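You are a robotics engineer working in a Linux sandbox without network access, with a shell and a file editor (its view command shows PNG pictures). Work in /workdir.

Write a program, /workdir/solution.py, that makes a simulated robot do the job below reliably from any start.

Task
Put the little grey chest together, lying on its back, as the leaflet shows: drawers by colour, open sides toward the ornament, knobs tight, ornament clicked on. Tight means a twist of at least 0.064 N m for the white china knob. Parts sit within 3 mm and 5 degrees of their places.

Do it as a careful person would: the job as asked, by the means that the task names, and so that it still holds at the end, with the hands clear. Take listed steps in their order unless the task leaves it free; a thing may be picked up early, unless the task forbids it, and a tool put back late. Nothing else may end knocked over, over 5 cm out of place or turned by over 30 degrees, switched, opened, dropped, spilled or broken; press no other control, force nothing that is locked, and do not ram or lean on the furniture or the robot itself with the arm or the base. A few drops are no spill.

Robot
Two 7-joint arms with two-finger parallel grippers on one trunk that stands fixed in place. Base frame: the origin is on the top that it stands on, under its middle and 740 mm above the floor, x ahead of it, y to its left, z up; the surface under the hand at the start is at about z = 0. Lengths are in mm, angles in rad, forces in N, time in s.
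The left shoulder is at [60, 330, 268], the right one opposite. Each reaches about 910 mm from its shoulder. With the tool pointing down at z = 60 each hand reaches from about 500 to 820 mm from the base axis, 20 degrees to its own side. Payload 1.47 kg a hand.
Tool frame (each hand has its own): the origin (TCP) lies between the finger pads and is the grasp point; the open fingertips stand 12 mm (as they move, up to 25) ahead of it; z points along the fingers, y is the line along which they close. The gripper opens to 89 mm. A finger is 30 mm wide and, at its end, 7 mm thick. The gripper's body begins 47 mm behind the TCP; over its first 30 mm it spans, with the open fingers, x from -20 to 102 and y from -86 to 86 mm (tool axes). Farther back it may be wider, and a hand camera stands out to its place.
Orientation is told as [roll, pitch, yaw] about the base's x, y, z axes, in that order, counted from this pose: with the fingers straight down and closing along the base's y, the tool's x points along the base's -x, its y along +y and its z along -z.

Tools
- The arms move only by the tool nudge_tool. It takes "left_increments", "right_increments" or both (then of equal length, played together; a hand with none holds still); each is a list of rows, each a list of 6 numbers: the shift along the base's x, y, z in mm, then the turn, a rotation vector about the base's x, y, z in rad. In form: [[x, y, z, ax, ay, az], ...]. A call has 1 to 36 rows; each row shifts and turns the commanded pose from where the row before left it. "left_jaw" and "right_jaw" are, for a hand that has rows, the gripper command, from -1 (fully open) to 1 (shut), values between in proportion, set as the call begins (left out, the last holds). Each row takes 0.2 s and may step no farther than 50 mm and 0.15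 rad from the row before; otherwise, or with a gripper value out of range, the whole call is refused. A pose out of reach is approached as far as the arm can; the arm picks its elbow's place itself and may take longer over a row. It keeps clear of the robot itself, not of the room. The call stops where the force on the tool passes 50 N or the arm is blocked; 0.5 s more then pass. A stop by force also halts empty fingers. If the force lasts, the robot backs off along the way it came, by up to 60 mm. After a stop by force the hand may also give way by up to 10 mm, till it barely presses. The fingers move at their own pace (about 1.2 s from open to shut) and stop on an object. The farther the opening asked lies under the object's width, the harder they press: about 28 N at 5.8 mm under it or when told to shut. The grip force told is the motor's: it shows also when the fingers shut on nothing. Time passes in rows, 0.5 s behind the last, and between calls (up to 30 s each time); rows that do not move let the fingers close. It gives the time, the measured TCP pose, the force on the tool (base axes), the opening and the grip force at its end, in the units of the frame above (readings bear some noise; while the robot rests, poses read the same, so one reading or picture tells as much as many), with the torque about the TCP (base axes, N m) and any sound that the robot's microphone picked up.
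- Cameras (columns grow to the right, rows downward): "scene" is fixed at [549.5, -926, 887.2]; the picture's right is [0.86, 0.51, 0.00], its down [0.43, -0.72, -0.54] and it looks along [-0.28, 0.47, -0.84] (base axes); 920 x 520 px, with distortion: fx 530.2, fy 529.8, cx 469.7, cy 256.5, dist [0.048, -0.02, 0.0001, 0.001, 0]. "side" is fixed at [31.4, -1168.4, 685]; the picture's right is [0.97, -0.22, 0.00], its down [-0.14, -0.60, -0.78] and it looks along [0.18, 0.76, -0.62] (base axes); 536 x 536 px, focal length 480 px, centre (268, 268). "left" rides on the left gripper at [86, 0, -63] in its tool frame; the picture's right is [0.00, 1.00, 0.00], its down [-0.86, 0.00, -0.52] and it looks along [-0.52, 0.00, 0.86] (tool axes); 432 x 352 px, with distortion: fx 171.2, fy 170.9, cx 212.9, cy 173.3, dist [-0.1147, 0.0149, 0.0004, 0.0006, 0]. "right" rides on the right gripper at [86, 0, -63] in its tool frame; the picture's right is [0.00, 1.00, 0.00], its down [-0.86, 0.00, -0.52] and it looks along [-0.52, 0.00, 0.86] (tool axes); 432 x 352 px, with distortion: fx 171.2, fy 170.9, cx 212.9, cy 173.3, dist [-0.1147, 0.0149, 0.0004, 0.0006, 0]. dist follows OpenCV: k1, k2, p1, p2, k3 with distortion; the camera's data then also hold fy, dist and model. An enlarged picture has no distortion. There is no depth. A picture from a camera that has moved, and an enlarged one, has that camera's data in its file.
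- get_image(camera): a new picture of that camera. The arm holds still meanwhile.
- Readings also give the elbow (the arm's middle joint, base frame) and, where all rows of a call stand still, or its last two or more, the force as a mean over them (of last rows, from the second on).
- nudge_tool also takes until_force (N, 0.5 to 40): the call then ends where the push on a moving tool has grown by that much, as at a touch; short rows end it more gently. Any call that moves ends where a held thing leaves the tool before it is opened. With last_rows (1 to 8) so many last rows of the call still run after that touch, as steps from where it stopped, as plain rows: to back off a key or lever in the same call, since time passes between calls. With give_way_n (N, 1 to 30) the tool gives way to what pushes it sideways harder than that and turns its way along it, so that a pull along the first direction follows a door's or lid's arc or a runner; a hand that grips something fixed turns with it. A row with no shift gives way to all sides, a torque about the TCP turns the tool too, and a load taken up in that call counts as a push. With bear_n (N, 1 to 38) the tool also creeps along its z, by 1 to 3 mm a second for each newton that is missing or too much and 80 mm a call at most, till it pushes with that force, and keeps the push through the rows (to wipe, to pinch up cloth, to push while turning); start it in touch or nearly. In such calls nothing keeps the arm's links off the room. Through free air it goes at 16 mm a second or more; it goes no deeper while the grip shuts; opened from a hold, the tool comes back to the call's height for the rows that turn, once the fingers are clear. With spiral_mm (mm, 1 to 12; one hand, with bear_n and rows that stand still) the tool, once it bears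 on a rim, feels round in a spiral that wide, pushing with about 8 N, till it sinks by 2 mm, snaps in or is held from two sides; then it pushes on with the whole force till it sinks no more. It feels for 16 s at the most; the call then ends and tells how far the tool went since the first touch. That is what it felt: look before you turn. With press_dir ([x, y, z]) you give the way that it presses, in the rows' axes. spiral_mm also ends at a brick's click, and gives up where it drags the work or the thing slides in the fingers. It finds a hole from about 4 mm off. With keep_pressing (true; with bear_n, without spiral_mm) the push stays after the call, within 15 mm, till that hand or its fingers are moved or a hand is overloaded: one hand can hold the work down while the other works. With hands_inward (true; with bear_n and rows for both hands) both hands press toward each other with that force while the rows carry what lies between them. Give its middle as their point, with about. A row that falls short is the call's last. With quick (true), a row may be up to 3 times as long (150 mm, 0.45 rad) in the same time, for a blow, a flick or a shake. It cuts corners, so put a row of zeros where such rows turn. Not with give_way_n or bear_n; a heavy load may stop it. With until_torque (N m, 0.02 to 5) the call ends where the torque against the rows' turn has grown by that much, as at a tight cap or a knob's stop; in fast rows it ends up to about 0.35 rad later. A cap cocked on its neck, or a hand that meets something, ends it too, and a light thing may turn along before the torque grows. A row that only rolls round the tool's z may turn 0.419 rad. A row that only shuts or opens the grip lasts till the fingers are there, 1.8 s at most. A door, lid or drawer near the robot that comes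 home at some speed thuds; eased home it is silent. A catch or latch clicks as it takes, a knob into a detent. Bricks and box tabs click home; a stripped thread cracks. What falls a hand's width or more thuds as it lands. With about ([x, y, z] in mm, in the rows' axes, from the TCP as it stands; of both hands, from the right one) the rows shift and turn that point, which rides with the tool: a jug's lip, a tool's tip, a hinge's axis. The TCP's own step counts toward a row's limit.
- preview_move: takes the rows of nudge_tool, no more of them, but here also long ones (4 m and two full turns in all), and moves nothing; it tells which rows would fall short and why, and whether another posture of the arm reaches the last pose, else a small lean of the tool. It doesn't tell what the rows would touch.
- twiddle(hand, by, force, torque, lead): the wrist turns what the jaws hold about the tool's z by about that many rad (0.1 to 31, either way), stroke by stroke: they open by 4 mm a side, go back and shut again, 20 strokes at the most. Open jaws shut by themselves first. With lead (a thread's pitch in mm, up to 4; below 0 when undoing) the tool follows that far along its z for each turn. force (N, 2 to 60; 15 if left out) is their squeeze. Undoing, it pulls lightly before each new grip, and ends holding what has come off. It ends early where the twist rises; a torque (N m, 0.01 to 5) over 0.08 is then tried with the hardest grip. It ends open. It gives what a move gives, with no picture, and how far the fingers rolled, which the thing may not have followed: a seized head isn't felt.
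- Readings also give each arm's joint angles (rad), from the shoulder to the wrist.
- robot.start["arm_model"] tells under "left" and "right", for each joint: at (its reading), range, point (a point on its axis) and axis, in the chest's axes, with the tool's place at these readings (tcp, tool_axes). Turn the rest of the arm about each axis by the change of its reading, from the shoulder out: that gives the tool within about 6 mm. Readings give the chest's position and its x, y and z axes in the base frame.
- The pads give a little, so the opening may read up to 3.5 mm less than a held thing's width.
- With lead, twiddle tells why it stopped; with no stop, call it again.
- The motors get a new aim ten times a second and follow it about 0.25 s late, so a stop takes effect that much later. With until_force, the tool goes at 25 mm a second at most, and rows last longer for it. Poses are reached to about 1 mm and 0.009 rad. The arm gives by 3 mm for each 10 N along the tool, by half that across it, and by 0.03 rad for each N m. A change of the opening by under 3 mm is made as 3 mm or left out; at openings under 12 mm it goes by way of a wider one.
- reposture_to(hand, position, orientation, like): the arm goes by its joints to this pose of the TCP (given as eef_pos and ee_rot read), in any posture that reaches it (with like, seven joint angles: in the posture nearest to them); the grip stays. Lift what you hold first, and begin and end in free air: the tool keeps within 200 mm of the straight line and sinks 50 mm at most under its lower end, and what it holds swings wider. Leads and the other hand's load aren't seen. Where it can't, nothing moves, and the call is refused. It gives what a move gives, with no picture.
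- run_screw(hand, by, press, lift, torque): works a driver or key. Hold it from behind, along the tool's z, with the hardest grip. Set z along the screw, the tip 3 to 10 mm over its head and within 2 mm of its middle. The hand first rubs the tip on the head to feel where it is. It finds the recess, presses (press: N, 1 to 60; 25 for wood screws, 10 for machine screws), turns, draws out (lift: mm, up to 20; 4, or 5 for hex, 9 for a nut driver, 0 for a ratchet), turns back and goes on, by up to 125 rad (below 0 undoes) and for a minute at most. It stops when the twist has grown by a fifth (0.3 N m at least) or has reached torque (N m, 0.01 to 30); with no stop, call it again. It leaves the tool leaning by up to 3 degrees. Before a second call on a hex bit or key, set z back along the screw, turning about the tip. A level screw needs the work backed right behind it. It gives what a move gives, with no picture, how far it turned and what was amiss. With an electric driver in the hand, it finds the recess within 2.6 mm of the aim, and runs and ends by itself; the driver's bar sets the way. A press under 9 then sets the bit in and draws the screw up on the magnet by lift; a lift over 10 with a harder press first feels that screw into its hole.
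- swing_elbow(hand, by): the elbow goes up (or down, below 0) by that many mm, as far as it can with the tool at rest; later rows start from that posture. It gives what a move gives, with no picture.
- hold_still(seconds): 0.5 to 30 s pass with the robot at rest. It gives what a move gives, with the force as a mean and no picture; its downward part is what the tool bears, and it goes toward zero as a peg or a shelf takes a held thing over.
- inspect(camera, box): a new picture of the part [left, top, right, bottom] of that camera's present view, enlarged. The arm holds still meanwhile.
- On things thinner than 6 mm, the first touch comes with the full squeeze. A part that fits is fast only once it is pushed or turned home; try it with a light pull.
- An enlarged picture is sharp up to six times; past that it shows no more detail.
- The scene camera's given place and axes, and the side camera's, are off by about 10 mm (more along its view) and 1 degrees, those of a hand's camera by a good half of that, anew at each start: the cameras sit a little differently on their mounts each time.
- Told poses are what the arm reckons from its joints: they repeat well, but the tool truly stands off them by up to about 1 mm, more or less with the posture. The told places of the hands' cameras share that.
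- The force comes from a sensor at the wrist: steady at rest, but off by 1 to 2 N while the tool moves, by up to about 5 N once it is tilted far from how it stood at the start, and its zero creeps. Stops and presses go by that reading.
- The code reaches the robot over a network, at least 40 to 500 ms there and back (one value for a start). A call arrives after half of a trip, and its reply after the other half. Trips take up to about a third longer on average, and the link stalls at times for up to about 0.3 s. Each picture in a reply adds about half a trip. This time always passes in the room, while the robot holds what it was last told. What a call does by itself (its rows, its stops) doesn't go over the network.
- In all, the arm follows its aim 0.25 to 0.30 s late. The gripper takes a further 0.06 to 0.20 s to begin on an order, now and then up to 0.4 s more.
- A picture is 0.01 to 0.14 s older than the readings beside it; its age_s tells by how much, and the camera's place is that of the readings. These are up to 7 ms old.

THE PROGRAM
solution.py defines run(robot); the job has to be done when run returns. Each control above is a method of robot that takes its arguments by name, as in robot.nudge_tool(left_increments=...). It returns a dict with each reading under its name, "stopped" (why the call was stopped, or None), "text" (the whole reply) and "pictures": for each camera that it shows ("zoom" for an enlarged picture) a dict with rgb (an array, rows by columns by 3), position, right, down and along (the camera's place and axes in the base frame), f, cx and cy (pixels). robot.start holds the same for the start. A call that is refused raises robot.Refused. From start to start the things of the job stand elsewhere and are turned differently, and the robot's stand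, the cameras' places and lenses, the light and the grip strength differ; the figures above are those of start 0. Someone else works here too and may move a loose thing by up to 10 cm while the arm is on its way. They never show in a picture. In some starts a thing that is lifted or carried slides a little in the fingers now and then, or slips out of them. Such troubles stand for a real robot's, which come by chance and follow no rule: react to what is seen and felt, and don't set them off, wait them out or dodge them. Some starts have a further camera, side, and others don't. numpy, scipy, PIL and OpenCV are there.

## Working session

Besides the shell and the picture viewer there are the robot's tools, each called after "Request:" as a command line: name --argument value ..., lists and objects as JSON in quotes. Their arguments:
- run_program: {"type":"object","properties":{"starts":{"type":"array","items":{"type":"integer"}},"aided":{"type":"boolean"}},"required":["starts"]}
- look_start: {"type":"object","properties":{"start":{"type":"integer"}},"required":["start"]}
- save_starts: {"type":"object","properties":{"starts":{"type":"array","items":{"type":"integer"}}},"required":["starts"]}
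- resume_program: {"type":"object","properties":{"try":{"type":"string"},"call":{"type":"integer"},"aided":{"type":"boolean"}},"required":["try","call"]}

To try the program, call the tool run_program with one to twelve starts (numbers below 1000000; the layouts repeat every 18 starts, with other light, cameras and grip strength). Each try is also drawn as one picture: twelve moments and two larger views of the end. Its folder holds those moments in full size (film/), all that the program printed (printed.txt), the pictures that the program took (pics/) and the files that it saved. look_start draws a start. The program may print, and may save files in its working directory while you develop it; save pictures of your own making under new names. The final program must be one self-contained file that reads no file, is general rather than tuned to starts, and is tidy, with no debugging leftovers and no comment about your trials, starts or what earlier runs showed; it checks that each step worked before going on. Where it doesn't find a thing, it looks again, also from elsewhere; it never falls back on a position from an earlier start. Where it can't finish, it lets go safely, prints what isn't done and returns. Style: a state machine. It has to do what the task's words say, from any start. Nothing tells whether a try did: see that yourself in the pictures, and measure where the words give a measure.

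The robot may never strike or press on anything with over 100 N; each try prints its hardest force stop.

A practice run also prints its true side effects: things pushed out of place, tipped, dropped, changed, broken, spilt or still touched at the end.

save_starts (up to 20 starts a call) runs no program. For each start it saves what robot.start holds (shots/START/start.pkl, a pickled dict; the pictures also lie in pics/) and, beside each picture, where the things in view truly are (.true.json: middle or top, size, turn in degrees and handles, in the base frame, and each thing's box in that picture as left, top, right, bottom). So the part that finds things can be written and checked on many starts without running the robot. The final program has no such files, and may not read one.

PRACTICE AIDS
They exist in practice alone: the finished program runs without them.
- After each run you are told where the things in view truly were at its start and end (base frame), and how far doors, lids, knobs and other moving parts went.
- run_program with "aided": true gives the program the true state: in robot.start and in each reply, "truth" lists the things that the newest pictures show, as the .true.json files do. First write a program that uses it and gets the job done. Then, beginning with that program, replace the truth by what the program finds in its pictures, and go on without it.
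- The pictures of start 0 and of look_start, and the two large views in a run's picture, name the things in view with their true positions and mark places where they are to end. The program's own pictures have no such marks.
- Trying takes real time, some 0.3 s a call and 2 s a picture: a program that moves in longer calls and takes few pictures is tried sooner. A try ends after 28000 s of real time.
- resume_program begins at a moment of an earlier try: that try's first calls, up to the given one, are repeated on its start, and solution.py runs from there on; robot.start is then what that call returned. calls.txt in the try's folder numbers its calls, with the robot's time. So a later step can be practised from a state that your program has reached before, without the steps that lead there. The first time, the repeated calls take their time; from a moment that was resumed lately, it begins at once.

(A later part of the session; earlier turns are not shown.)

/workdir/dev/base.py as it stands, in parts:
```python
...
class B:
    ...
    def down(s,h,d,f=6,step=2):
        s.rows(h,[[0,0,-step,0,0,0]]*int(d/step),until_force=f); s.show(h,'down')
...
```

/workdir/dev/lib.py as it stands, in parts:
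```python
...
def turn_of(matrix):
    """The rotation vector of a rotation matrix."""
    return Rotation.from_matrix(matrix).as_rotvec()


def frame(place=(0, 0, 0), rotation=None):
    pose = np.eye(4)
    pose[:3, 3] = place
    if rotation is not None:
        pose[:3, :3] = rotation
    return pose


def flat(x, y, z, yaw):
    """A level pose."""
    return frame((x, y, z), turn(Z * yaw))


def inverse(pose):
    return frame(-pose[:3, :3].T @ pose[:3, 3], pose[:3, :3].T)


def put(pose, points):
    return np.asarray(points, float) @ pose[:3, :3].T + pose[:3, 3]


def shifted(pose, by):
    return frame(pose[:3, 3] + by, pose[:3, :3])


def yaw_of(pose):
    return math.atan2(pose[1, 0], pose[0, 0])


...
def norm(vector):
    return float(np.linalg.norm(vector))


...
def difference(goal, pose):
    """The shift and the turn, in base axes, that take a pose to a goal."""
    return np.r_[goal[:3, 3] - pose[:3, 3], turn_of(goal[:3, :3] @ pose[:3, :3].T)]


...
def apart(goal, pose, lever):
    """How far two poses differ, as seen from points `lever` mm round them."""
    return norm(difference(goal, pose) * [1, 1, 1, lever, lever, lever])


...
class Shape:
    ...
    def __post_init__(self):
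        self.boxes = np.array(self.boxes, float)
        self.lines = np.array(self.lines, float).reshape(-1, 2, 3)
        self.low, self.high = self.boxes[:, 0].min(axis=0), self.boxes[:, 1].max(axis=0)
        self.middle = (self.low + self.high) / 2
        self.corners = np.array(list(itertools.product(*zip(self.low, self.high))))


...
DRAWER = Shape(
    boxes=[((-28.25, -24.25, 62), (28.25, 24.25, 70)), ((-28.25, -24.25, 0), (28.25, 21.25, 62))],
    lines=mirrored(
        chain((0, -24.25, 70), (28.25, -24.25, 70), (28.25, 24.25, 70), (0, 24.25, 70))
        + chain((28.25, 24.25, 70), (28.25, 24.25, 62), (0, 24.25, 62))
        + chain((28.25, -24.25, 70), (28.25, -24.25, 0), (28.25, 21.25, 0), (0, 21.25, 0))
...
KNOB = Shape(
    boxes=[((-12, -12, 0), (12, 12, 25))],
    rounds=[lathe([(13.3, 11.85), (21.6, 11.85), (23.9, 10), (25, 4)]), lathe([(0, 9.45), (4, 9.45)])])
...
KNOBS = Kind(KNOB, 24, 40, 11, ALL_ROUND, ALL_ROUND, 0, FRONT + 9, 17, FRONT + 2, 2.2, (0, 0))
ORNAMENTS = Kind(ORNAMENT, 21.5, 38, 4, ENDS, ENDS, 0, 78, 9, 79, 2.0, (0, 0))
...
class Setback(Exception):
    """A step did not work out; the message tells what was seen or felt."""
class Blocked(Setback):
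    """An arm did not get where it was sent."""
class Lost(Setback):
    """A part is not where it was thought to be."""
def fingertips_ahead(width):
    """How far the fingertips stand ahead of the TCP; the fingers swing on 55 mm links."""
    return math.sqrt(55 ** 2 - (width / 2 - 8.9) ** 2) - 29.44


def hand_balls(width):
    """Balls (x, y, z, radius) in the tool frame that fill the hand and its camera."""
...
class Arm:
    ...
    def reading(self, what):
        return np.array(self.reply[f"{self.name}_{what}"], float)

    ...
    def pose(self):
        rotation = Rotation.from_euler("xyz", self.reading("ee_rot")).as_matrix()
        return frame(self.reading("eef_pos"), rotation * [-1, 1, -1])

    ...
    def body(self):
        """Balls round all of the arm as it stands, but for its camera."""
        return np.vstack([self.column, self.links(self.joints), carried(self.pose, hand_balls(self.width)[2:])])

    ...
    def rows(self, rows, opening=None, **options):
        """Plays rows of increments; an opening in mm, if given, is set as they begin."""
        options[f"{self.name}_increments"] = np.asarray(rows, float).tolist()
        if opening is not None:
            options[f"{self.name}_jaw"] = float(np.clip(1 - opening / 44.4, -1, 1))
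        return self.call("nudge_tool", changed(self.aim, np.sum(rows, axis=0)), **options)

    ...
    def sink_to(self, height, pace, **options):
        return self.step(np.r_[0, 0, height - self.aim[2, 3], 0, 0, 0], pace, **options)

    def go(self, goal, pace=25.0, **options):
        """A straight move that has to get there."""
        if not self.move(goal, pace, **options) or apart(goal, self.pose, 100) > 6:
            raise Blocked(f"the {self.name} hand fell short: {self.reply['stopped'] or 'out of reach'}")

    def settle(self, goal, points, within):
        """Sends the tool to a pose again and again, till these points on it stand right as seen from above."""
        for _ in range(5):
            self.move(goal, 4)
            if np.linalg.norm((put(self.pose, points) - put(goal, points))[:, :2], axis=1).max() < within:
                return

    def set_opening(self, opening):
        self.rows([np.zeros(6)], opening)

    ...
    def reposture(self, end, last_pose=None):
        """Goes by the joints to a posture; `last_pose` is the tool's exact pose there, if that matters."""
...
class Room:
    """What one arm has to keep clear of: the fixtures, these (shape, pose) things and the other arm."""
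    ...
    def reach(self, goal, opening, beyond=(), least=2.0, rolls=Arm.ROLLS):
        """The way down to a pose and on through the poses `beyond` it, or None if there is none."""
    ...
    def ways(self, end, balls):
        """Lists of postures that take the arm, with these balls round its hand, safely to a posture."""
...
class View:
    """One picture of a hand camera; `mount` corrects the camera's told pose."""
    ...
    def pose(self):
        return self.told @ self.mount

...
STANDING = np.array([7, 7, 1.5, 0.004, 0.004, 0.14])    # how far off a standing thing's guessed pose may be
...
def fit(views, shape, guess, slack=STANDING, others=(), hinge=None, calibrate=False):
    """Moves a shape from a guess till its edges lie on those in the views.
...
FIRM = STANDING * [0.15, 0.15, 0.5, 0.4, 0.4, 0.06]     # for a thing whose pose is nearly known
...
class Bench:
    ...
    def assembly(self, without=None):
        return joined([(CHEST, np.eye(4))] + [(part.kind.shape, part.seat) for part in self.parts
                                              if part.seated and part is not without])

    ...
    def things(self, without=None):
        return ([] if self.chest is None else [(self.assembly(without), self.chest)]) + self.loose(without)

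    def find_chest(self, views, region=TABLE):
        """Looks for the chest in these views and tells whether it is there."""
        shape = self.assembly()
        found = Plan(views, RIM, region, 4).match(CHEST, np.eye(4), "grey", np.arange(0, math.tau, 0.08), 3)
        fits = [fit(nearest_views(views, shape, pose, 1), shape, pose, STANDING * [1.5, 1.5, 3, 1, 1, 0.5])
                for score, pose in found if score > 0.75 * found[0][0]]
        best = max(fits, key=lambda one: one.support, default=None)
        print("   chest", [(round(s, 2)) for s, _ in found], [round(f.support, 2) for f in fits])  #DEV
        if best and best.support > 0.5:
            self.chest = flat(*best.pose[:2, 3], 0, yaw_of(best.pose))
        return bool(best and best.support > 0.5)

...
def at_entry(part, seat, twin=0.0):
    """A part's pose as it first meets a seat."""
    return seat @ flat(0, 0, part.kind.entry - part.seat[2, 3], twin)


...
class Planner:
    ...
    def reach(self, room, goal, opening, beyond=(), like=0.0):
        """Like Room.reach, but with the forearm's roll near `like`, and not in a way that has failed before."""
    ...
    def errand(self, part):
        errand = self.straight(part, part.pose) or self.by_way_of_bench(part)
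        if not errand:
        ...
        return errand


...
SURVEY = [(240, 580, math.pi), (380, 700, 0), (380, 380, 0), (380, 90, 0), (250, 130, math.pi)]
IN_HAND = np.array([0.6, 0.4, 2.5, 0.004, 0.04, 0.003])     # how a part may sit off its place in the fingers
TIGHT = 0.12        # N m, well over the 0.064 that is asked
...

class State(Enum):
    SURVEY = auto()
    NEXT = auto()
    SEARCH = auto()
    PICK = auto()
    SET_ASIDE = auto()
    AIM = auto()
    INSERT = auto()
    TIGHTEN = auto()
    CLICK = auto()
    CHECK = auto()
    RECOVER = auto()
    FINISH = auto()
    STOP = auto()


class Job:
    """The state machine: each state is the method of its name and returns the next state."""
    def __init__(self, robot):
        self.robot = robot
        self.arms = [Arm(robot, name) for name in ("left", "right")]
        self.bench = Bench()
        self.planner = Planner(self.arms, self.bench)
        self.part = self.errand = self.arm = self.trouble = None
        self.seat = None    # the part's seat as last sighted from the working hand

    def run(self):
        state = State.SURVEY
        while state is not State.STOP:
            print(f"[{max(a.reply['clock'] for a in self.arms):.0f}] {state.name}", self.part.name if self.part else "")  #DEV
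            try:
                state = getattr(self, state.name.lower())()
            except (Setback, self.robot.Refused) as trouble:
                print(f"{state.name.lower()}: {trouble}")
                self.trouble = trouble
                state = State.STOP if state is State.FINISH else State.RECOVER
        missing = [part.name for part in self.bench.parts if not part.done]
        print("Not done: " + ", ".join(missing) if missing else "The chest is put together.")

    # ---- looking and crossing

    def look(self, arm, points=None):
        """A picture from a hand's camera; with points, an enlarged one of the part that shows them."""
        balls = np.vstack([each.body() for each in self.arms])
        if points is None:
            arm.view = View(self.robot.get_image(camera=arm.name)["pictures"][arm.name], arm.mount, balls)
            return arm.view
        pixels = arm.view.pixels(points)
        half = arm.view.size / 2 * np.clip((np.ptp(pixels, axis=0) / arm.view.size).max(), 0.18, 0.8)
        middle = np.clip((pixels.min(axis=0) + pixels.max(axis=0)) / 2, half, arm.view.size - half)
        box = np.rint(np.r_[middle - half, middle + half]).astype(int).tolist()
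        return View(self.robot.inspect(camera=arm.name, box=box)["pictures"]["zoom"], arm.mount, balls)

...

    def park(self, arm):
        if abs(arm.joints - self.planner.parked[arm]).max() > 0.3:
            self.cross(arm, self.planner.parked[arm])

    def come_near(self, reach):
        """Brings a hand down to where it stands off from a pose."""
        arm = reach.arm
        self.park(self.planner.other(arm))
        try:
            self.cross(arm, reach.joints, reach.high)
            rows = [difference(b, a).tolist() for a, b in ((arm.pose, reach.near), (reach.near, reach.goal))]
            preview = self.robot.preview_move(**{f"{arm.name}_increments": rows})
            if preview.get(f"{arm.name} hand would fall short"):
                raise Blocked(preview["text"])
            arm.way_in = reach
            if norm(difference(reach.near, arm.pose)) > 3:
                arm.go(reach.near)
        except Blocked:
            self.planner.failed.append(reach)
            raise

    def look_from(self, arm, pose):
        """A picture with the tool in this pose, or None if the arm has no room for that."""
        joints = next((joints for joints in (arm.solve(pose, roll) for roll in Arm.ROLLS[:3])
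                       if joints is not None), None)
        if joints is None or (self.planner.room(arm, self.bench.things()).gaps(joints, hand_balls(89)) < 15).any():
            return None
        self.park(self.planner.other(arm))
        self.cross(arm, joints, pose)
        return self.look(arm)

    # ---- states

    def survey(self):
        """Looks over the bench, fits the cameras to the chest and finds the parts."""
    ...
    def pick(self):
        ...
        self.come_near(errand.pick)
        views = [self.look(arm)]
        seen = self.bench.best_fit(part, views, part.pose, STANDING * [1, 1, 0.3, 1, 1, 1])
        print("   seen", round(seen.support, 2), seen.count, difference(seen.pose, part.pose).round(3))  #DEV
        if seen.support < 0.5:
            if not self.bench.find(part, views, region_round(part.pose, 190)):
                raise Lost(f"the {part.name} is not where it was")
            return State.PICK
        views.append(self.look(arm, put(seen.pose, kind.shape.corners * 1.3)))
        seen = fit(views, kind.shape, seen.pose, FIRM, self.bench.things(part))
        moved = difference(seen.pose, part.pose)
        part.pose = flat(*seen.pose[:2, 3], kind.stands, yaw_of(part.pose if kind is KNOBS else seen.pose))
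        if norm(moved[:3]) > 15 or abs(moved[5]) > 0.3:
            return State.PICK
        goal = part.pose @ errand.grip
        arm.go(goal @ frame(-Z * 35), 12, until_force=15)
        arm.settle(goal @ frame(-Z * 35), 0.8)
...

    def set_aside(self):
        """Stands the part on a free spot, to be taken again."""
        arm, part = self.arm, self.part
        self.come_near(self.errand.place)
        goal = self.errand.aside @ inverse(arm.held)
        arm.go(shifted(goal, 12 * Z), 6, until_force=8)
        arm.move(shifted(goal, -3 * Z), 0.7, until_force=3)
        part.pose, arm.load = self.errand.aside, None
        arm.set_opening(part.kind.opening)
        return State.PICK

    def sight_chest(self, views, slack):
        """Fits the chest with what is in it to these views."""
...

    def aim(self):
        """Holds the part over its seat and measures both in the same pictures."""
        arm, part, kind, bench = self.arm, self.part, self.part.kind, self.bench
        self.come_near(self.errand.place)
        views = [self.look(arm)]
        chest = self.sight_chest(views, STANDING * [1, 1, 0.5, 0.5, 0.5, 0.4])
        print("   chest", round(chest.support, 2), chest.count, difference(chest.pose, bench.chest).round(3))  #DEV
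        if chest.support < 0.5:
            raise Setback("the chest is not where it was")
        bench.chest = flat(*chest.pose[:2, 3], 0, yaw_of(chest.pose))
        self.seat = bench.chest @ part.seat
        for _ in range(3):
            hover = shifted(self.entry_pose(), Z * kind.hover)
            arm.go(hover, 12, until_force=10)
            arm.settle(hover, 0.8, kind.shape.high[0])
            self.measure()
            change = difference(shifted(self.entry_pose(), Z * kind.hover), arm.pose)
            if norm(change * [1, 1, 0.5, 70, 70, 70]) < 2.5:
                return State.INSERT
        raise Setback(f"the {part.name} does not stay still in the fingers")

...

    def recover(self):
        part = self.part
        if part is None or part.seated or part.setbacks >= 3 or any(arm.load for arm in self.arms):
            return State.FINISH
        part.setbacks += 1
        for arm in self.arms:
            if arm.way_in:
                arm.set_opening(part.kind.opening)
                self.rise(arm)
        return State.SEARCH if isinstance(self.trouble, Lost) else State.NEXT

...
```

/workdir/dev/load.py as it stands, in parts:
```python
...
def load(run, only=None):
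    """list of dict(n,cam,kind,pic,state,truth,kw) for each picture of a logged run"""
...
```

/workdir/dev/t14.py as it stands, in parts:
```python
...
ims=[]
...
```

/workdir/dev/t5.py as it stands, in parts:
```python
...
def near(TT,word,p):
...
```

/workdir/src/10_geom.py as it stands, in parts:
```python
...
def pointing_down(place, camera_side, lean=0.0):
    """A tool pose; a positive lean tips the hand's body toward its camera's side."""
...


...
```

```bash
cd /workdir && python - <<'EOF'
p='src/60_job.py'
s=open(p).read()
def between(a,b,new):
    global s
    i=s.index(a); j=s.index(b,i); s=s[:i]+new+s[j:]
import re
s=re.sub(r'print\((f?"(?:   |\[\{).*)#DEV',r'note(\1#DEV',s)
between("IN_HAND = ","class State",'''IN_HAND = np.array([2.1, 1.0, 6, 0.004, 0.04, 0.004])       # how a part may sit off its place in the fingers
# By how much the aim is shifted, in the seat's axes, at each try to enter it.
TRIES = [(0, 0), (0, 0), (0, 0.8), (0, -0.8), (0.9, 0), (-0.9, 0), (0.7, 0.7), (-0.7, -0.7), (0.7, -0.7), (-0.7, 0.7)]
TIGHT = 0.12        # N m, well over the 0.064 that is asked
SNAP_FORCE = 34.0


''')
s=s.replace("    AIM = auto()","    CARRY = auto()\n    AIM = auto()")
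between("        self.seat = None ","    # ---- looking",'''        self.seat = None    # the part's seat as last sighted from the working hand
        self.tries = 0      # to enter that seat

    def run(self, state=State.SURVEY):
        while state is not State.STOP:
            snapshot(self, state)  #DEV
            try:
                state = getattr(self, state.name.lower())()
            except (Setback, self.robot.Refused) as trouble:
                print(f"{state.name.lower()}: {trouble}")
                note(f"!!! {state.name.lower()}: {trouble}")  #DEV
                self.trouble = trouble
                state = State.STOP if state is State.FINISH else State.RECOVER
        missing = [part.name for part in self.bench.parts if not part.done]
        print("Not done: " + ", ".join(missing) if missing else "The chest is put together.")

''')
between("    def look(self, arm","    def park(",'''    def look(self, arm):
        arm.view = View(self.robot.get_image(camera=arm.name)["pictures"][arm.name], arm.mount, self.robot_balls())
        return arm.view

    def robot_balls(self):
        return np.vstack([arm.body() for arm in self.arms])

    def look_closely(self, arm, points):
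        """Enlarged pictures of the part of the last one that shows these points; two if it is tall."""
        size, views = arm.view.size, []
        pixels = np.clip(arm.view.pixels(points), 0, size)
        low, high = pixels.min(axis=0), pixels.max(axis=0)
        width, height = (high - low) / size
        count = 2 if height > max(0.5, 1.5 * width) else 1
        half = size / 2 * np.clip(max(width, height / count), 0.18, 0.8)
        for k in range(count):
            middle = np.clip(low + (high - low) * [0.5, (k + 0.5) / count], half, size - half)
            box = np.rint(np.r_[middle - half, middle + half]).astype(int).tolist()
            picture = self.robot.inspect(camera=arm.name, box=box)["pictures"]["zoom"]
            views.append(View(picture, arm.mount, self.robot_balls()))
        return views

    def rise(self, arm):
        """Takes a hand back up the way it came down."""
        reach, arm.way_in = arm.way_in, None
        if reach:
            sunk = put(inverse(reach.near), arm.pose[:3, 3])[2]
            if sunk > 5:
                arm.go(shifted(arm.aim, -sunk * reach.near[:3, 2]), 14)
            if norm(reach.high[:3, 3] - arm.pose[:3, 3]) > 20:
                arm.go(frame(reach.high[:3, 3], arm.aim[:3, :3]))

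    def cross(self, arm, joints, goal=None):
        """Brings an arm to a posture high above the bench."""
        self.rise(arm)
        other = self.planner.other(arm)
        balls = hand_balls(arm.width)
        if arm.load:
            balls = np.vstack([balls, np.c_[put(arm.held, arm.load.kind.shape.corners), np.full(8, 5)]])
        room = Room(arm, other, other.joints, self.bench.things(arm.load))
        for passed in range(3):
            for way in itertools.islice(room.ways(joints, balls), passed, passed + 1):
                try:
                    for posture in way:
                        arm.reposture(posture, goal if posture is joints else None)
                    return
                except self.robot.Refused as refusal:
                    note("   refused", refusal)  #DEV
                    self.trouble = refusal
        raise Blocked(f"the {arm.name} arm finds no way across")

''')
s=s.replace("((arm.pose, reach.near), (reach.near, reach.goal))","((arm.aim, reach.near), (reach.near, reach.goal))")
s=s.replace("""            if norm(difference(reach.near, arm.pose)) > 3:
                arm.go(reach.near)""","""            if apart(reach.near, arm.pose, 100) > 15:
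                arm.go(reach.near)""")
s=s.replace("""        self.cross(arm, joints, pose)
        return self.look(arm)
""","""        try:
            self.cross(arm, joints, pose)
        except Blocked:
            return None
        return self.look(arm)
""")
between("        views.append(self.look(arm, put(seen.pose","    def set_aside",'''        views += self.look_closely(arm, put(seen.pose, kind.shape.surround(10)))
        seen = fit(views, kind.shape, seen.pose, FIRM, self.bench.things(part))
        moved = difference(seen.pose, part.pose)
        part.pose = flat(*seen.pose[:2, 3], kind.stands, yaw_of(part.pose if kind is KNOBS else seen.pose))
        if norm(moved[:3]) > 15 or abs(moved[5]) > 0.3:
            return State.PICK
        goal = part.pose @ errand.grip
        arm.go(goal @ frame(-Z * 32), 12, until_force=15)
        arm.go(goal, 4, until_force=6)
        arm.set_opening(0)
        note("   grip", arm.width, round(seen.support, 2), (inverse(goal) @ arm.pose)[:3, 3].round(2), arm.reading("force"))  #DEV
        if abs(arm.width - kind.width) > 2.5:
            raise Lost(f"the fingers closed to {arm.width:.0f} mm, not on the {part.name}")
        off = put(inverse(errand.grip), Z * (kind.tips + 6))
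        arm.held = inverse(errand.grip)
        arm.held[[0, 2], 3] += (put(inverse(arm.pose) @ part.pose, Z * (kind.tips + 6)) - off)[[0, 2]]
        arm.load, arm.gripped = part, arm.width
        self.rise(arm)
        return State.CARRY if errand.aside is None else State.SET_ASIDE

''')
between("    def aim(self):","    def recover(self):",'''    def carry(self):
        """Brings the part over the chest and makes sure that the chest is still there."""
        self.come_near(self.errand.place)
        chest = self.sight_chest([self.look(self.arm)], STANDING * [1, 1, 0.5, 0.5, 0.5, 0.4])
        note("   chest", round(chest.support, 2), chest.count, difference(chest.pose, self.bench.chest).round(3))  #DEV
        if chest.support < 0.5:
            raise Setback("the chest is not where it was")
        self.bench.chest = flat(*chest.pose[:2, 3], 0, yaw_of(chest.pose))
        self.seat, self.tries = self.bench.chest @ self.part.seat, 0
        return State.AIM

    def entry_pose(self):
        """The tool's pose at which the held part meets its seat."""
        return at_entry(self.part, self.seat, self.errand.twin) @ inverse(self.arm.held)

    def aim(self):
        """Holds the part over its seat and measures both in the same pictures."""
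        arm, hover = self.arm, Z * self.part.kind.hover
        for _ in range(3):
            self.measure_grip([self.look(arm)] if self.tries else [arm.view], 6)
            arm.go(shifted(self.entry_pose(), hover), 12, until_force=10)
            views = [self.look(arm)]
            seat_top = put(self.seat, self.part.kind.shape.surround(0)) * [1, 1, 0] + Z * self.part.kind.entry
            views += self.look_closely(arm, np.vstack([put(arm.pose @ arm.held, self.part.kind.shape.surround(14)),
                                                       seat_top]))
            self.measure_grip(views, 3)
            self.measure_seat(views)
            if apart(shifted(self.entry_pose(), hover), arm.pose, 70) < 4:
                return State.INSERT
        raise Setback(f"the {self.part.name} does not stay still in the fingers")

    def measure_grip(self, views, slide):
        """Finds how the part sits in the fingers, where it may have slid by about so many mm."""
        arm, part = self.arm, self.part
        held = fit(views, part.kind.shape, arm.pose @ arm.held, IN_HAND * [1, 1, slide / 6, 1, 1, 1],
                   hinge=arm.pose @ frame(Z * (fingertips_ahead(arm.width) - 6)))
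        note("   held", round(held.support, 2), held.count, difference(inverse(arm.pose) @ held.pose, inverse(self.errand.grip)).round(3))  #DEV
        if held.support < 0.35:
            raise Setback(f"the {part.name} cannot be made out in the fingers")
        arm.held = inverse(arm.pose) @ held.pose

    def measure_seat(self, views):
        """Finds the part's seat: for a knob, the stud of its drawer."""
        arm, part, bench = self.arm, self.part, self.bench
        chest = self.sight_chest(views, FIRM)
        note("   chest", round(chest.support, 2), chest.count, difference(chest.pose, bench.chest).round(3))  #DEV
        if chest.support < 0.45:
            raise Setback("the chest is not where it was")
        self.seat = chest.pose @ part.seat
        if part.kind is KNOBS:
            drawer = fit(views, DRAWER, self.seat @ frame(-Z * 70), np.array([0.8, 0.8, 0.2, 0.001, 0.001, 0.015]),
                         [(KNOB, arm.pose @ arm.held), (bench.assembly(), chest.pose)])
            note("   drawer", round(drawer.support, 2), drawer.count, difference(drawer.pose @ frame(Z * 70), self.seat).round(3))  #DEV
            self.seat[:3, 3] = put(drawer.pose, Z * 70)
        self.seat = flat(*self.seat[:3, 3], yaw_of(self.seat))
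        bench.chest = flat(*chest.pose[:2, 3], 0, yaw_of(chest.pose))

    def insert(self):
        """Lowers the part into its seat and lets go; where it catches, it is lifted and aimed anew."""
        arm, part, kind = self.arm, self.part, self.part.kind
        entry = shifted(self.entry_pose(), self.seat[:3, :2] @ TRIES[self.tries])
        top = entry[2, 3]
        arm.settle(shifted(entry, 2.5 * Z), put(arm.held, kind.shape.corners[::2]), 0.5)
        note("   aimed", self.foot_error(), arm.reading("force"), arm.reading("ft_torque"))  #DEV
        tips = put(entry, [(x, 0, fingertips_ahead(arm.width)) for x in (-15, 15)])[:, 2].min()
        way = min(tips - (self.seat[2, 3] - part.seat[2, 3]) - kind.floor, kind.entry - part.seat[2, 3] + 2)
        free_torque = arm.reading("ft_torque")
        entered = arm.sink_to(top - min(way, 4), 0.6, until_force=3)
        entered = entered and norm((arm.reading("ft_torque") - free_torque)[:2]) < 0.1
        note("   first", entered, self.foot_error(), arm.reading("force"), arm.reading("ft_torque"))  #DEV
        if entered and way > 4:
            arm.sink_to(top - way, 2, until_force=8)
            note("   down", self.foot_error(), arm.reading("force"), arm.reading("ft_torque"), bool(arm.reply["stopped"]))  #DEV
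        if top - arm.pose[2, 3] < kind.home and kind is KNOBS:
            arm.rows([np.zeros(6)] * 2, bear_n=8, spiral_mm=3)
            note("   spiral", self.foot_error(), arm.reply["stopped"])  #DEV
        elif top - arm.pose[2, 3] < kind.home and entered:
            ring = np.array([(math.cos(a), math.sin(a), 0, 0, 0, 0) for a in np.arange(16) * math.tau / 8])
            arm.rows(np.diff(1.2 * ring, axis=0, prepend=0, append=0), bear_n=6)
            note("   wiggle", self.foot_error(), arm.reading("force"))  #DEV
        if top - arm.pose[2, 3] < kind.home or not (entered or kind is KNOBS):
            arm.sink_to(top + kind.hover, 5)
            self.tries += 1
            if self.tries == len(TRIES):
                raise Setback(f"the {part.name} does not go in")
            return State.AIM
        part.seated, arm.load = True, None
        if kind is KNOBS:
            return State.TIGHTEN
        if arm.pose[2, 3] < top - way - 0.7:
            arm.sink_to(top - way, 2)
        arm.set_opening(kind.width + 10)
        return State.CLICK if kind is ORNAMENTS else State.CHECK

    def foot_error(self):  #DEV
        e = inverse(at_entry(self.part, self.seat, self.errand.twin)) @ self.arm.pose @ self.arm.held  #DEV
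        return np.r_[e[:3, 3], 1e3 * turn_of(e[:3, :3])].round(1)  #DEV
  #DEV
    def tighten(self):
        """Screws the knob down till the wrist feels it tight."""
        arm = self.arm
        for _ in range(4):
            reply = arm.call("twiddle", hand=arm.name, by=20, lead=1, torque=TIGHT)
            note("   twiddle", self.foot_error(), reply.get("fingers rolled"), reply.get("strokes"), reply["stopped"])  #DEV
            if reply["stopped"]:
                return State.CHECK
        raise Setback(f"the {self.part.name} does not come tight")

    def press(self, force=None):
        """Touches the part's top with the fingertips, then pushes with this force, if any.

        Returns how far the top then stands above its place, and what the robot reported meanwhile.
        """
        arm, part = self.arm, self.part
        x, opening = part.kind.press
        level = part.seat[2, 3] + part.kind.shape.high[2] + fingertips_ahead(opening)
        clear = max(put(arm.pose @ arm.held, part.kind.shape.corners)[:, 2].max() + fingertips_ahead(0), level) + 6
        arm.go(frame(put(self.seat, x * X) * [1, 1, 0] + clear * Z, arm.aim[:3, :3]), 10)
        arm.set_opening(opening)
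        arm.sink_to(level - 6, 1.5, until_force=4)
        report = arm.reply["text"]
        if force:
            report += arm.rows([np.zeros(6)] * 10, bear_n=force)["text"]
        note("   press", force, round(arm.pose[2, 3] - level, 2), arm.reading("force"), [l for l in report.split("\\n") if "heard" in l])  #DEV
        return arm.pose[2, 3] - level, report

    def click(self):
        """Presses the ornament onto its pegs till it snaps."""
        if "snap" not in self.press(SNAP_FORCE)[1]:
            raise Setback("the ornament did not click")
        self.part.done = True
        return State.NEXT

    def check(self):
        """Feels whether the part's top is where it belongs, and pushes it home if it stands proud."""
        proud, _ = self.press()
        if proud > 2 and self.part.kind is not KNOBS:
            proud, _ = self.press(15)
        if abs(proud) > 2.5:
            raise Setback(f"the top of the {self.part.name} is {proud:.0f} mm off its level")
        self.part.done = True
        return State.NEXT

''')
open(p,'w').write(s)
p='src/15_shapes.py'; s=open(p).read()
s=s.replace('''        self.corners = np.array(list(itertools.product(*zip(self.low, self.high))))
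''','''        self.corners = self.surround(0)

    def surround(self, margin):
        """The corners of a box that stands off it by a margin."""
        return np.array(list(itertools.product(*zip(self.low - margin, self.high + margin))))
''')
open(p,'w').write(s)
p='src/40_bench.py'; s=open(p).read(); s=s.replace('''print("   chest", [(round(s, 2)) for s, _ in found], [round(f.support, 2) for f in fits])''','''note("   chest", np.array([s for s, _ in found]), np.array([f.support for f in fits]))'''); open(p,'w').write(s)
EOF
cat > dev/wrap.py <<'EOF'


# ---- dev only: call log ----
import json as _json, time as _time, traceback as _tb, pickle as _pk, io as _io, base64 as _b64, zlib as _zl
np.set_printoptions(suppress=True, linewidth=250, precision=3, legacy='1.25') if np.__version__ >= '2' else np.set_printoptions(suppress=True, linewidth=250, precision=3)
class _Logged:
    def __init__(s, robot):
        s._r = robot; s.start = robot.start; s.Refused = robot.Refused; s._f = open('log.jsonl', 'w'); s._n = 0; s._ok = 0; s.clock = robot.start['clock']
        s._t0 = _time.time(); s.truth = robot.start.get('truth'); s._put('start', {}, robot.start, 0); s._notes = open('notes.txt', 'w'); s._snaps = {}
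    def _put(s, name, kw, r, dt):
        d = {k: v for k, v in r.items() if k not in ('pictures',)}
        d['pictures'] = {c: {k: v for k, v in p.items() if k != 'rgb'} for c, p in (r.get('pictures') or {}).items()}
        if r.get('truth'): s.truth = r['truth']
        s.clock = r.get('clock', s.clock)
        s._f.write(_json.dumps(dict(n=s._n, name=name, kw=kw, reply=d, dt=round(dt, 2), t=round(_time.time() - s._t0, 1)), default=lambda o: o.tolist() if hasattr(o, 'tolist') else str(o)) + '\n'); s._f.flush()
    def __getattr__(s, name):
        def call(**kw):
            t = _time.time(); s._n += 1
            try: r = getattr(s._r, name)(**kw)
            except s.Refused as e:
                s._put(name, kw, {'refused': str(e)}, _time.time() - t); raise
            s._ok += 1; s._put(name, kw, r, _time.time() - t); return r
        return call
def note(*a): print(*a, file=LOG._notes, flush=True)
def _consts(): return {k: v for k, v in globals().items() if isinstance(v, (Kind, Shape))}
def _freeze(job):
    names = {id(v): k for k, v in _consts().items()}
    class P(_pk.Pickler):
        def persistent_id(s, o):
            if id(o) in names: return names[id(o)]
            if o is job.robot: return 'robot'
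            if isinstance(o, (View, BaseException)) or (isinstance(o, dict) and 'rgb' in o): return 'none'
            if isinstance(o, type) and globals().get(o.__name__) is o: return 'class ' + o.__name__
    f = _io.BytesIO(); P(f).dump(job.__dict__); return _zl.compress(f.getvalue())
def _thaw(data, robot):
    class U(_pk.Unpickler):
        def persistent_load(s, k): return robot if k == 'robot' else None if k == 'none' else globals()[k.split()[-1]]
    return U(_io.BytesIO(_zl.decompress(data))).load()
def snapshot(job, state):
    note(f"[{LOG.clock:.0f}s n{LOG._n} c{LOG._ok} r{_time.time() - LOG._t0:.0f}] {state.name}", job.part.name if job.part else "")
    LOG._snaps[LOG._ok, state.name] = _freeze(job)
    _pk.dump(LOG._snaps, open('snaps.pkl', 'wb'))
_run = run
def run(robot):
    global LOG
    LOG = _Logged(robot)
    try:
        if 'RESUME' in globals():
            LOG._ok = RESUME[0]; job = Job(LOG); job.__dict__.update(_thaw(_b64.b64decode(RESUME[2]), LOG))
            for arm in job.arms: arm.reply = robot.start if 'left_eef_pos' in robot.start else arm.reply
            globals().get('probe', lambda job, state: job.run(state))(job, State[RESUME[1]])
        else: _run(LOG)
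    except Exception: print(_tb.format_exc()); note(_tb.format_exc())
    print('real time', round(_time.time() - LOG._t0), 'calls', LOG._n)
EOF
cat > dev/build.py <<'EOF'
"""build.py dev|lib|final [extra.py ...] [RUN:call:STATE]"""
import sys,glob,pickle,base64
parts=sorted(glob.glob('/workdir/src/*.py'))
mode=sys.argv[1] if len(sys.argv)>1 else 'dev'
txt=''.join(open(p).read() for p in parts)
wrap=open('/workdir/dev/wrap.py').read()
open('/workdir/dev/lib.py','w').write(txt+wrap+'\ndef note(*a):\n    if NOTES: print(*a)\nNOTES=False\n')
for extra in sys.argv[2:]:
    if ':' in extra:
        run,call,state=extra.split(':'); data=pickle.load(open(f'/workdir/runs/{run}/snaps.pkl','rb'))[int(call),state]
        txt+=f'\nRESUME=({call},{state!r},{base64.b64encode(data).decode()!r})\n'
    else: txt+='\n'+open(extra).read()
if mode=='dev': txt+=wrap
elif mode!='lib': txt=''.join(l for l in txt.splitlines(True) if not l.rstrip().endswith('#DEV'))
compile(txt,'solution.py','exec')
if mode!='lib': open('/workdir/solution.py','w').write(txt)
print(len(txt.splitlines()),'lines')
EOF
python dev/build.py dev; grep -n "print(" src/*.py; python -m pyflakes dev/lib.py 2>&1 | head; cd dev; OMP_NUM_THREADS=1 python t14.py
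```

```text
1545 lines
src/60_job.py:49:                print(f"{state.name.lower()}: {trouble}")
src/60_job.py:54:        print("Not done: " + ", ".join(missing) if missing else "The chest is put together.")
python3.13: No module named pyflakes
[(60, 'right'), (68, 'right'), (69, 'zoom'), (70, 'zoom'), (72, 'right'), (73, 'zoom'), (74, 'zoom')]
0 2.5 0.907 358 [-1.741 -1.12   2.53   0.004 -0.043  0.002]
0 7 0.933 349 [-0.359 -1.016  5.291  0.005 -0.022  0.   ]
5 5 0.94 348 [ 0.457 -0.981  6.007  0.005 -0.009 -0.   ]
6 2.5 0.94 348 [ 0.461 -0.981  6.007  0.005 -0.009 -0.   ]
0 2.5 0.903 368 [-1.325 -0.973  2.35   0.004 -0.043  0.004]
0 7 0.949 355 [ 0.726 -0.83   5.88   0.005 -0.011  0.002]
5 5 0.949 354 [ 0.774 -0.83   5.872  0.005 -0.01   0.002]
6 2.5 0.949 354 [ 0.781 -0.83   5.873  0.005 -0.01   0.002]
```

```bash
cd /workdir && python - <<'EOF'
p='src/60_job.py'
s=open(p).read()
old=s[s.index("        arm = self.arm\n        for _ in range(4):"):s.index("    def press(")]
s=s.replace(old,'''        arm = self.arm
        arm.call("twiddle", hand=arm.name, by=2, lead=1, torque=TIGHT)
        note("   twiddle", self.foot_error(), arm.reply.get("fingers rolled"), arm.reply.get("strokes"), arm.reply["stopped"])  #DEV
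        arm.go(pointing_down([*self.seat[:2, 3], arm.aim[2, 3]], yaw_of(self.errand.place.goal)), 4)
        for _ in range(4):
            reply = arm.call("twiddle", hand=arm.name, by=20, lead=1, torque=TIGHT)
            note("   twiddle", self.foot_error(), reply.get("fingers rolled"), reply.get("strokes"), reply["stopped"])  #DEV
            if reply["stopped"]:
                return State.CHECK
        raise Setback(f"the {self.part.name} does not come tight")

''')
s=s.replace('''        held = fit(views, part.kind.shape, arm.pose @ arm.held, IN_HAND * [1, 1, slide / 6, 1, 1, 1],
                   hinge=''','''        slack = np.array([2.1, 1.0, slide, 0.004, min(0.04, part.kind.shape.high[0] / 1000), 0.004])
        held = fit(views, part.kind.shape, arm.pose @ arm.held, slack,
                   hinge=''')
s=s.replace(s[s.index("IN_HAND = "):s.index("# By how much")],"")
open(p,'w').write(s)
EOF
python dev/build.py dev; cd dev; python - <<'EOF'
import pickle,glob
for l in sorted(glob.glob('../runs/011*/log.pkl')+glob.glob('../runs/010*/log.pkl')): print(l)
EOF
grep -h -i "twid\|rolled" ../runs/01[012]_start6/printed.txt | cut -c1-260 | head -12
```

```text
1548 lines
../runs/010_start6/log.pkl
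../runs/011_start6/log.pkl
tw 83.0 [430.2, -235.0, 111.0] [-0.003, -0.004, 2.663] F [-0.1, 0.1, 0.3] T [-0.03, -0.01, 0.0] w 35.6 0.1 q [-0.497, -0.138, 0.75, 2.524, 0.15, 0.724, 0.614] {'fingers rolled': 12.008, 'strokes': 6}
['clock: 83.0', 'fingers rolled: 12.008', 'strokes: 6']
tw 124.8 [429.6, -235.4, 110.4] [0.009, -0.003, 0.243] F [0.0, 0.1, 0.0] T [-0.03, 0.01, 0.0] w 35.2 0.0 q [-0.394, -0.129, 0.644, 2.531, 0.131, 0.717, 3.046] {'fingers rolled': 12.008, 'strokes': 5}
['clock: 124.8', 'fingers rolled: 12.008', 'strokes: 5']
tw 173.8 [428.1, -235.4, 109.3] [0.005, -0.009, 0.806] F [-0.2, 0.0, 0.1] T [-0.01, -0.01, -0.01] w 35.2 0.0 q [-0.134, -0.115, 0.384, 2.538, 0.082, 0.707, 2.52] {'fingers rolled': 12.008, 'strokes': 5}
['clock: 173.8', 'fingers rolled: 12.008', 'strokes: 5']
tw 203.8 [381.2, -434.2, 116.0] [-0.002, -0.002, 0.86] F [-0.1, -0.1, 0.3] T [0.01, 0.01, 0.01] w 35.6 0.1 q [-0.789, -0.298, 0.489, 2.669, 0.206, 0.745, 1.81] {'fingers rolled': 12.008, 'strokes': 5}
['clock: 203.8', 'fingers rolled: 12.008', 'strokes: 5']
tw 254.0 [381.4, -434.2, 114.4] [0.014, 0.005, 1.417] F [-0.1, -0.2, 0.1] T [0.02, 0.0, -0.01] w 35.6 0.1 q [-0.834, -0.288, 0.538, 2.656, 0.202, 0.757, 1.258] {'fingers rolled': 12.008, 'strokes': 6}
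['clock: 254.0', 'fingers rolled: 12.008', 'strokes: 6']
tw 305.8 [382.7, -434.6, 114.3] [0.012, 0.002, 1.972] F [0.1, 0.0, 0.2] T [-0.01, 0.02, 0.0] w 35.6 0.1 q [-0.784, -0.279, 0.487, 2.656, 0.178, 0.749, 0.724] {'fingers rolled': 12.008, 'strokes': 6}
['clock: 305.8', 'fingers rolled: 12.008', 'strokes: 6']
```

```bash
cd /workdir && python - <<'EOF'
p='src/60_job.py'
s=open(p).read()
old=s[s.index('''        arm = self.arm
        arm.call("twiddle"'''):s.index("    def press(")]
s=s.replace(old,'''        arm = self.arm
        for angle in (2, 12, 12, 12, 12, 12):
            reply = arm.call("twiddle", hand=arm.name, by=angle, lead=1, torque=TIGHT)
            note("   twiddle", self.foot_error(), reply.get("fingers rolled"), reply.get("strokes"), reply["stopped"])  #DEV
            if reply["stopped"]:
                return State.CHECK
            arm.go(pointing_down([*self.seat[:2, 3], arm.aim[2, 3]], yaw_of(self.errand.place.goal)), 4)
        raise Setback(f"the {self.part.name} does not come tight")

''')
open(p,'w').write(s)
EOF
python dev/build.py dev
```

```text
1546 lines
```

Request:
run_program --starts '[53,46,42,38]' --aided true

```text
start 53: the program ran to its end; ended at 596 s after 285 calls; force stops 0; side effects: none; picture: runs/018_start53/film.png
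truly, at the start (base frame, mm): little grey chest middle [388.0, 43.0, 39.0], turned 172.0 degrees; long divider middle [454.0, -228.0, 41.0], turned -87.0 degrees; short divider middle [374.0, -233.0, 41.0], turned -87.0 degrees; short divider middle [414.0, -231.0, 41.0], turned -87.0 degrees; small pink drawer middle [459.0, 203.0, 40.0], turned 152.0 degrees; small yellow drawer middle [168.0, 137.0, 40.0], turned -115.0 degrees; small green drawer middle [294.0, 345.0, 40.0], turned -179.0 degrees; small teal drawer middle [492.0, 365.0, 40.0], turned 68.0 degrees; small blue drawer middle [204.0, 284.0, 40.0], turned 165.0 degrees; small purple drawer middle [362.0, 246.0, 40.0], turned -29.0 degrees; white china knob middle [280.0, -99.0, 13.0], turned 58.0 degrees; white china knob middle [162.0, -38.0, 13.0], turned 96.0 degrees; white china knob middle [99.0, -166.0, 13.0], turned -87.0 degrees; white china knob middle [221.0, -8.0, 13.0], turned 74.0 degrees; white china knob middle [193.0, -179.0, 13.0], turned -123.0 degrees; white china knob middle [295.0, -226.0, 13.0], turned 82.0 degrees
truly, at the end (base frame, mm): little grey chest middle [388.0, 43.0, 39.0], turned 172.0 degrees; long divider middle [389.0, 51.0, 38.0], turned -8.0 degrees; short divider middle [421.0, 46.0, 38.0], turned -98.0 degrees; short divider middle [357.0, 55.0, 38.0], turned -98.0 degrees; small pink drawer middle [449.0, 13.0, 45.0], turned 172.0 degrees; small yellow drawer middle [386.0, 22.0, 45.0], turned 172.0 degrees; small green drawer middle [322.0, 31.0, 45.0], turned 172.0 degrees; small teal drawer middle [492.0, 365.0, 40.0], turned 68.0 degrees; small blue drawer middle [204.0, 284.0, 40.0], turned 165.0 degrees; small purple drawer middle [330.0,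 87.0, 45.0], turned 173.0 degrees; white china knob middle [280.0, -99.0, 13.0], turned 58.0 degrees; white china knob middle [162.0, -38.0, 13.0], turned 96.0 degrees; white china knob middle [99.0, -166.0, 13.0], turned -87.0 degrees; white china knob middle [221.0, -8.0, 13.0], turned 74.0 degrees; white china knob middle [193.0, -179.0, 13.0], turned -123.0 degrees; white china knob middle [295.0, -226.0, 13.0], turned 82.0 degrees
pick: the right arm finds no way across
pick: left hand would fall short: row 2 (row 2: the arm would meet the robot's body; short by 32.0 mm and 0.0 rad; no clear posture reaches the last pose from here; it does with the tool turned by [0.07, 0.262, 0.0] rad about the base axes)
pick: left hand would fall short: row 2 (row 2: the arm would meet the robot's body; short by 32.0 mm and 0.0 rad; no clear posture reaches the last pose from here; it does with the tool turned by [-0.14, 0.227, 0.0] rad about the base axes)
pick: the right arm finds no way across
Not done: blue drawer, teal drawer, green drawer's knob, yellow drawer's knob, pink drawer's knob, purple drawer's knob, blue drawer's knob, teal drawer's knob, ornament
real time 633 calls 285

start 46: the program ran to its end; ended at 1116 s after 395 calls; force stops 0; side effects: none; picture: runs/018_start46/film.png
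truly, at the start (base frame, mm): little grey chest middle [317.0, 32.0, 39.0], turned -89.0 degrees; long divider middle [423.0, -205.0, 41.0], turned -96.0 degrees; short divider middle [344.0, -197.0, 41.0], turned -96.0 degrees; short divider middle [384.0, -201.0, 41.0], turned -96.0 degrees; small pink drawer middle [428.0, 203.0, 40.0], turned -84.0 degrees; small yellow drawer middle [121.0, 143.0, 40.0], turned -125.0 degrees; small green drawer middle [382.0, 346.0, 40.0], turned -40.0 degrees; small teal drawer middle [533.0, 303.0, 40.0], turned -11.0 degrees; small blue drawer middle [293.0, 302.0, 40.0], turned 157.0 degrees; small purple drawer middle [325.0, 217.0, 40.0], turned -157.0 degrees; white china knob middle [90.0, -46.0, 13.0], turned -140.0 degrees; white china knob middle [34.0, -112.0, 13.0], turned -1.0 degrees; white china knob middle [226.0, -281.0, 13.0], turned -146.0 degrees; white china knob middle [181.0, -59.0, 13.0], turned 103.0 degrees; white china knob middle [182.0, -130.0, 13.0], turned 87.0 degrees; white china knob middle [373.0, -312.0, 13.0], turned -17.0 degrees
truly, at the end (base frame, mm): little grey chest middle [318.0, 32.0, 39.0], turned -89.0 degrees; long divider middle [310.0, 32.0, 38.0], turned -89.0 degrees; short divider middle [310.0, 64.0, 38.0], turned 1.0 degrees; short divider middle [311.0, 0.0, 38.0], turned 1.0 degrees; small pink drawer middle [337.0, 96.0, 45.0], turned -89.0 degrees; small yellow drawer middle [339.0, 32.0, 45.0], turned -89.0 degrees; small green drawer middle [339.0, -32.0, 45.0], turned -88.0 degrees; small teal drawer middle [282.0, 96.0, 45.0], turned -89.0 degrees; small blue drawer middle [283.0, 31.0, 45.0], turned -89.0 degrees; small purple drawer middle [284.0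, -32.0, 45.0], turned -89.0 degrees; white china knob middle [90.0, -46.0, 13.0], turned -140.0 degrees; white china knob middle [34.0, -112.0, 13.0], turned -1.0 degrees; white china knob middle [226.0, -281.0, 13.0], turned -146.0 degrees; white china knob middle [339.0, 32.0, 88.0], turned 104.0 degrees; white china knob middle [339.0, -32.0, 88.0], turned 89.0 degrees; white china knob middle [373.0, -312.0, 13.0], turned -17.0 degrees
pick: left hand would fall short: row 1, 2 (row 1: the arm would meet the other arm; short by 83.0 mm and 0.0 rad; no clear posture reaches the last pose from here; it does with the tool turned by [-0.227, -0.122, 0.0] rad about the base axes)
pick: left hand would fall short: row 1, 2 (row 1: the arm would meet the other arm; short by 84.0 mm and 0.0 rad; no clear posture reaches the last pose from here; it does with the tool turned by [-0.192, -0.192, 0.0] rad about the base axes)
pick: left hand would fall short: row 1, 2 (row 1: the arm would meet the other arm; short by 39.0 mm and 0.0 rad; no clear posture reaches the last pose from here; it does with the tool turned by [-0.262, -0.07, 0.0] rad about the base axes)
pick: left hand would fall short: row 1, 2 (row 1: the arm would meet the other arm; short by 57.0 mm and 0.0 rad; no clear posture reaches the last pose from here; it does with the tool turned by [-0.262, -0.07, 0.0] rad about the base axes)
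Not done: pink drawer's knob, purple drawer's knob, blue drawer's knob, teal drawer's knob, ornament
real time 1173 calls 395

start 42: the program ran to its end; ended at 203 s after 123 calls; force stops 0; side effects: wc shelf is still touched; picture: runs/018_start42/film.png
truly, at the start (base frame, mm): little grey chest middle [321.0, -406.0, 39.0], turned 175.0 degrees; long divider middle [467.0, -663.0, 41.0], turned -85.0 degrees; short divider middle [388.0, -671.0, 41.0], turned -85.0 degrees; short divider middle [428.0, -667.0, 41.0], turned -85.0 degrees; small pink drawer middle [432.0, -235.0, 40.0], turned -92.0 degrees; small yellow drawer middle [222.0, -241.0, 40.0], turned 31.0 degrees; small green drawer middle [310.0, -83.0, 40.0], turned 109.0 degrees; small teal drawer middle [478.0, -108.0, 40.0], turned 10.0 degrees; small blue drawer middle [107.0, -173.0, 40.0], turned -65.0 degrees; small purple drawer middle [327.0, -186.0, 40.0], turned -89.0 degrees; white china knob middle [121.0, -463.0, 13.0], turned -85.0 degrees; white china knob middle [168.0, -641.0, 13.0], turned 35.0 degrees; white china knob middle [210.0, -568.0, 13.0], turned 166.0 degrees; white china knob middle [397.0, -566.0, 13.0], turned 109.0 degrees; white china knob middle [275.0, -570.0, 13.0], turned 78.0 degrees; white china knob middle [349.0, -758.0, 13.0], turned -36.0 degrees
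truly, at the end (base frame, mm): little grey chest middle [326.0, -407.0, 39.0], turned 174.0 degrees; long divider middle [318.0, -401.0, 167.0], turned -4.0 degrees; short divider middle [388.0, -671.0, 41.0], turned -85.0 degrees; short divider middle [428.0, -667.0, 41.0], turned -85.0 degrees; small pink drawer middle [432.0, -235.0, 40.0], turned -92.0 degrees; small yellow drawer middle [222.0, -241.0, 40.0], turned 31.0 degrees; small green drawer middle [310.0, -83.0, 40.0], turned 109.0 degrees; small teal drawer middle [478.0, -108.0, 40.0], turned 10.0 degrees; small blue drawer middle [107.0, -173.0, 40.0], turned -65.0 degrees; small purple drawer middle [327.0, -186.0, 40.0], turned -89.0 degrees; white china knob middle [121.0, -463.0, 13.0], turned -85.0 degrees; white china knob middle [168.0, -641.0, 13.0], turned 35.0 degrees; white china knob middle [210.0, -568.0, 13.0], turned 166.0 degrees; white china knob middle [397.0, -566.0, 13.0], turned 109.0 degrees; white china knob middle [275.0, -570.0, 13.0], turned 78.0 degrees; white china knob middle [349.0, -758.0, 13.0], turned -36.0 degrees
check: the top of the long divider is 37 mm off its level
finish: the right hand fell short: out of reach
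Not done: long divider, right short divider, left short divider, green drawer, yellow drawer, pink drawer, purple drawer, blue drawer, teal drawer, green drawer's knob, yellow drawer's knob, pink drawer's knob, purple drawer's knob, blue drawer's knob, teal drawer's knob, ornament
real time 251 calls 123

start 38: the program ran to its end; ended at 457 s after 260 calls; force stops 0; side effects: wc drawer pink is still touched; picture: runs/018_start38/film.png
truly, at the start (base frame, mm): little grey chest middle [288.0, 216.0, 39.0], turned 0.0 degrees; long divider middle [465.0, -21.0, 41.0], turned -101.0 degrees; short divider middle [387.0, -6.0, 41.0], turned -101.0 degrees; short divider middle [426.0, -14.0, 41.0], turned -101.0 degrees; small pink drawer middle [457.0, 410.0, 40.0], turned 30.0 degrees; small yellow drawer middle [139.0, 470.0, 40.0], turned -20.0 degrees; small green drawer middle [349.0, 522.0, 40.0], turned 33.0 degrees; small teal drawer middle [514.0, 507.0, 40.0], turned -15.0 degrees; small blue drawer middle [249.0, 533.0, 40.0], turned -107.0 degrees; small purple drawer middle [350.0, 369.0, 40.0], turned -30.0 degrees; white china knob middle [188.0, 2.0, 13.0], turned -124.0 degrees; white china knob middle [135.0, -19.0, 13.0], turned -145.0 degrees; white china knob middle [298.0, -102.0, 13.0], turned -24.0 degrees; white china knob middle [207.0, 66.0, 13.0], turned -165.0 degrees; white china knob middle [310.0, -26.0, 13.0], turned -98.0 degrees; white china knob middle [269.0, 33.0, 13.0], turned 170.0 degrees
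truly, at the end (base frame, mm): little grey chest middle [288.0, 216.0, 39.0], turned 0.0 degrees; long divider middle [288.0, 210.0, 38.0], turned 0.0 degrees; short divider middle [320.0, 210.0, 38.0], turned -90.0 degrees; short divider middle [256.0, 210.0, 38.0], turned -90.0 degrees; small pink drawer middle [10.0, 708.0, 287.0], turned 8.0 degrees; small yellow drawer middle [288.0, 237.0, 45.0], turned 0.0 degrees; small green drawer middle [351.0, 237.0, 45.0], turned 0.0 degrees; small teal drawer middle [514.0, 507.0, 40.0], turned -15.0 degrees; small blue drawer middle [249.0, 533.0, 40.0], turned -107.0 degrees; small purple drawer middle [350.0, 369.0, 40.0], turned -30.0 degrees; white china knob middle [188.0, 2.0, 13.0], turned -124.0 degrees; white china knob middle [135.0, -19.0, 13.0], turned -145.0 degrees; white china knob middle [298.0, -102.0, 13.0], turned -24.0 degrees; white china knob middle [207.0, 66.0, 13.0], turned -165.0 degrees; white china knob middle [310.0, -26.0, 13.0], turned -98.0 degrees; white china knob middle [269.0, 33.0, 13.0], turned 170.0 degrees
carry: the left arm finds no way across
Not done: pink drawer, purple drawer, blue drawer, teal drawer, green drawer's knob, yellow drawer's knob, pink drawer's knob, purple drawer's knob, blue drawer's knob, teal drawer's knob, ornament
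real time 537 calls 260
```

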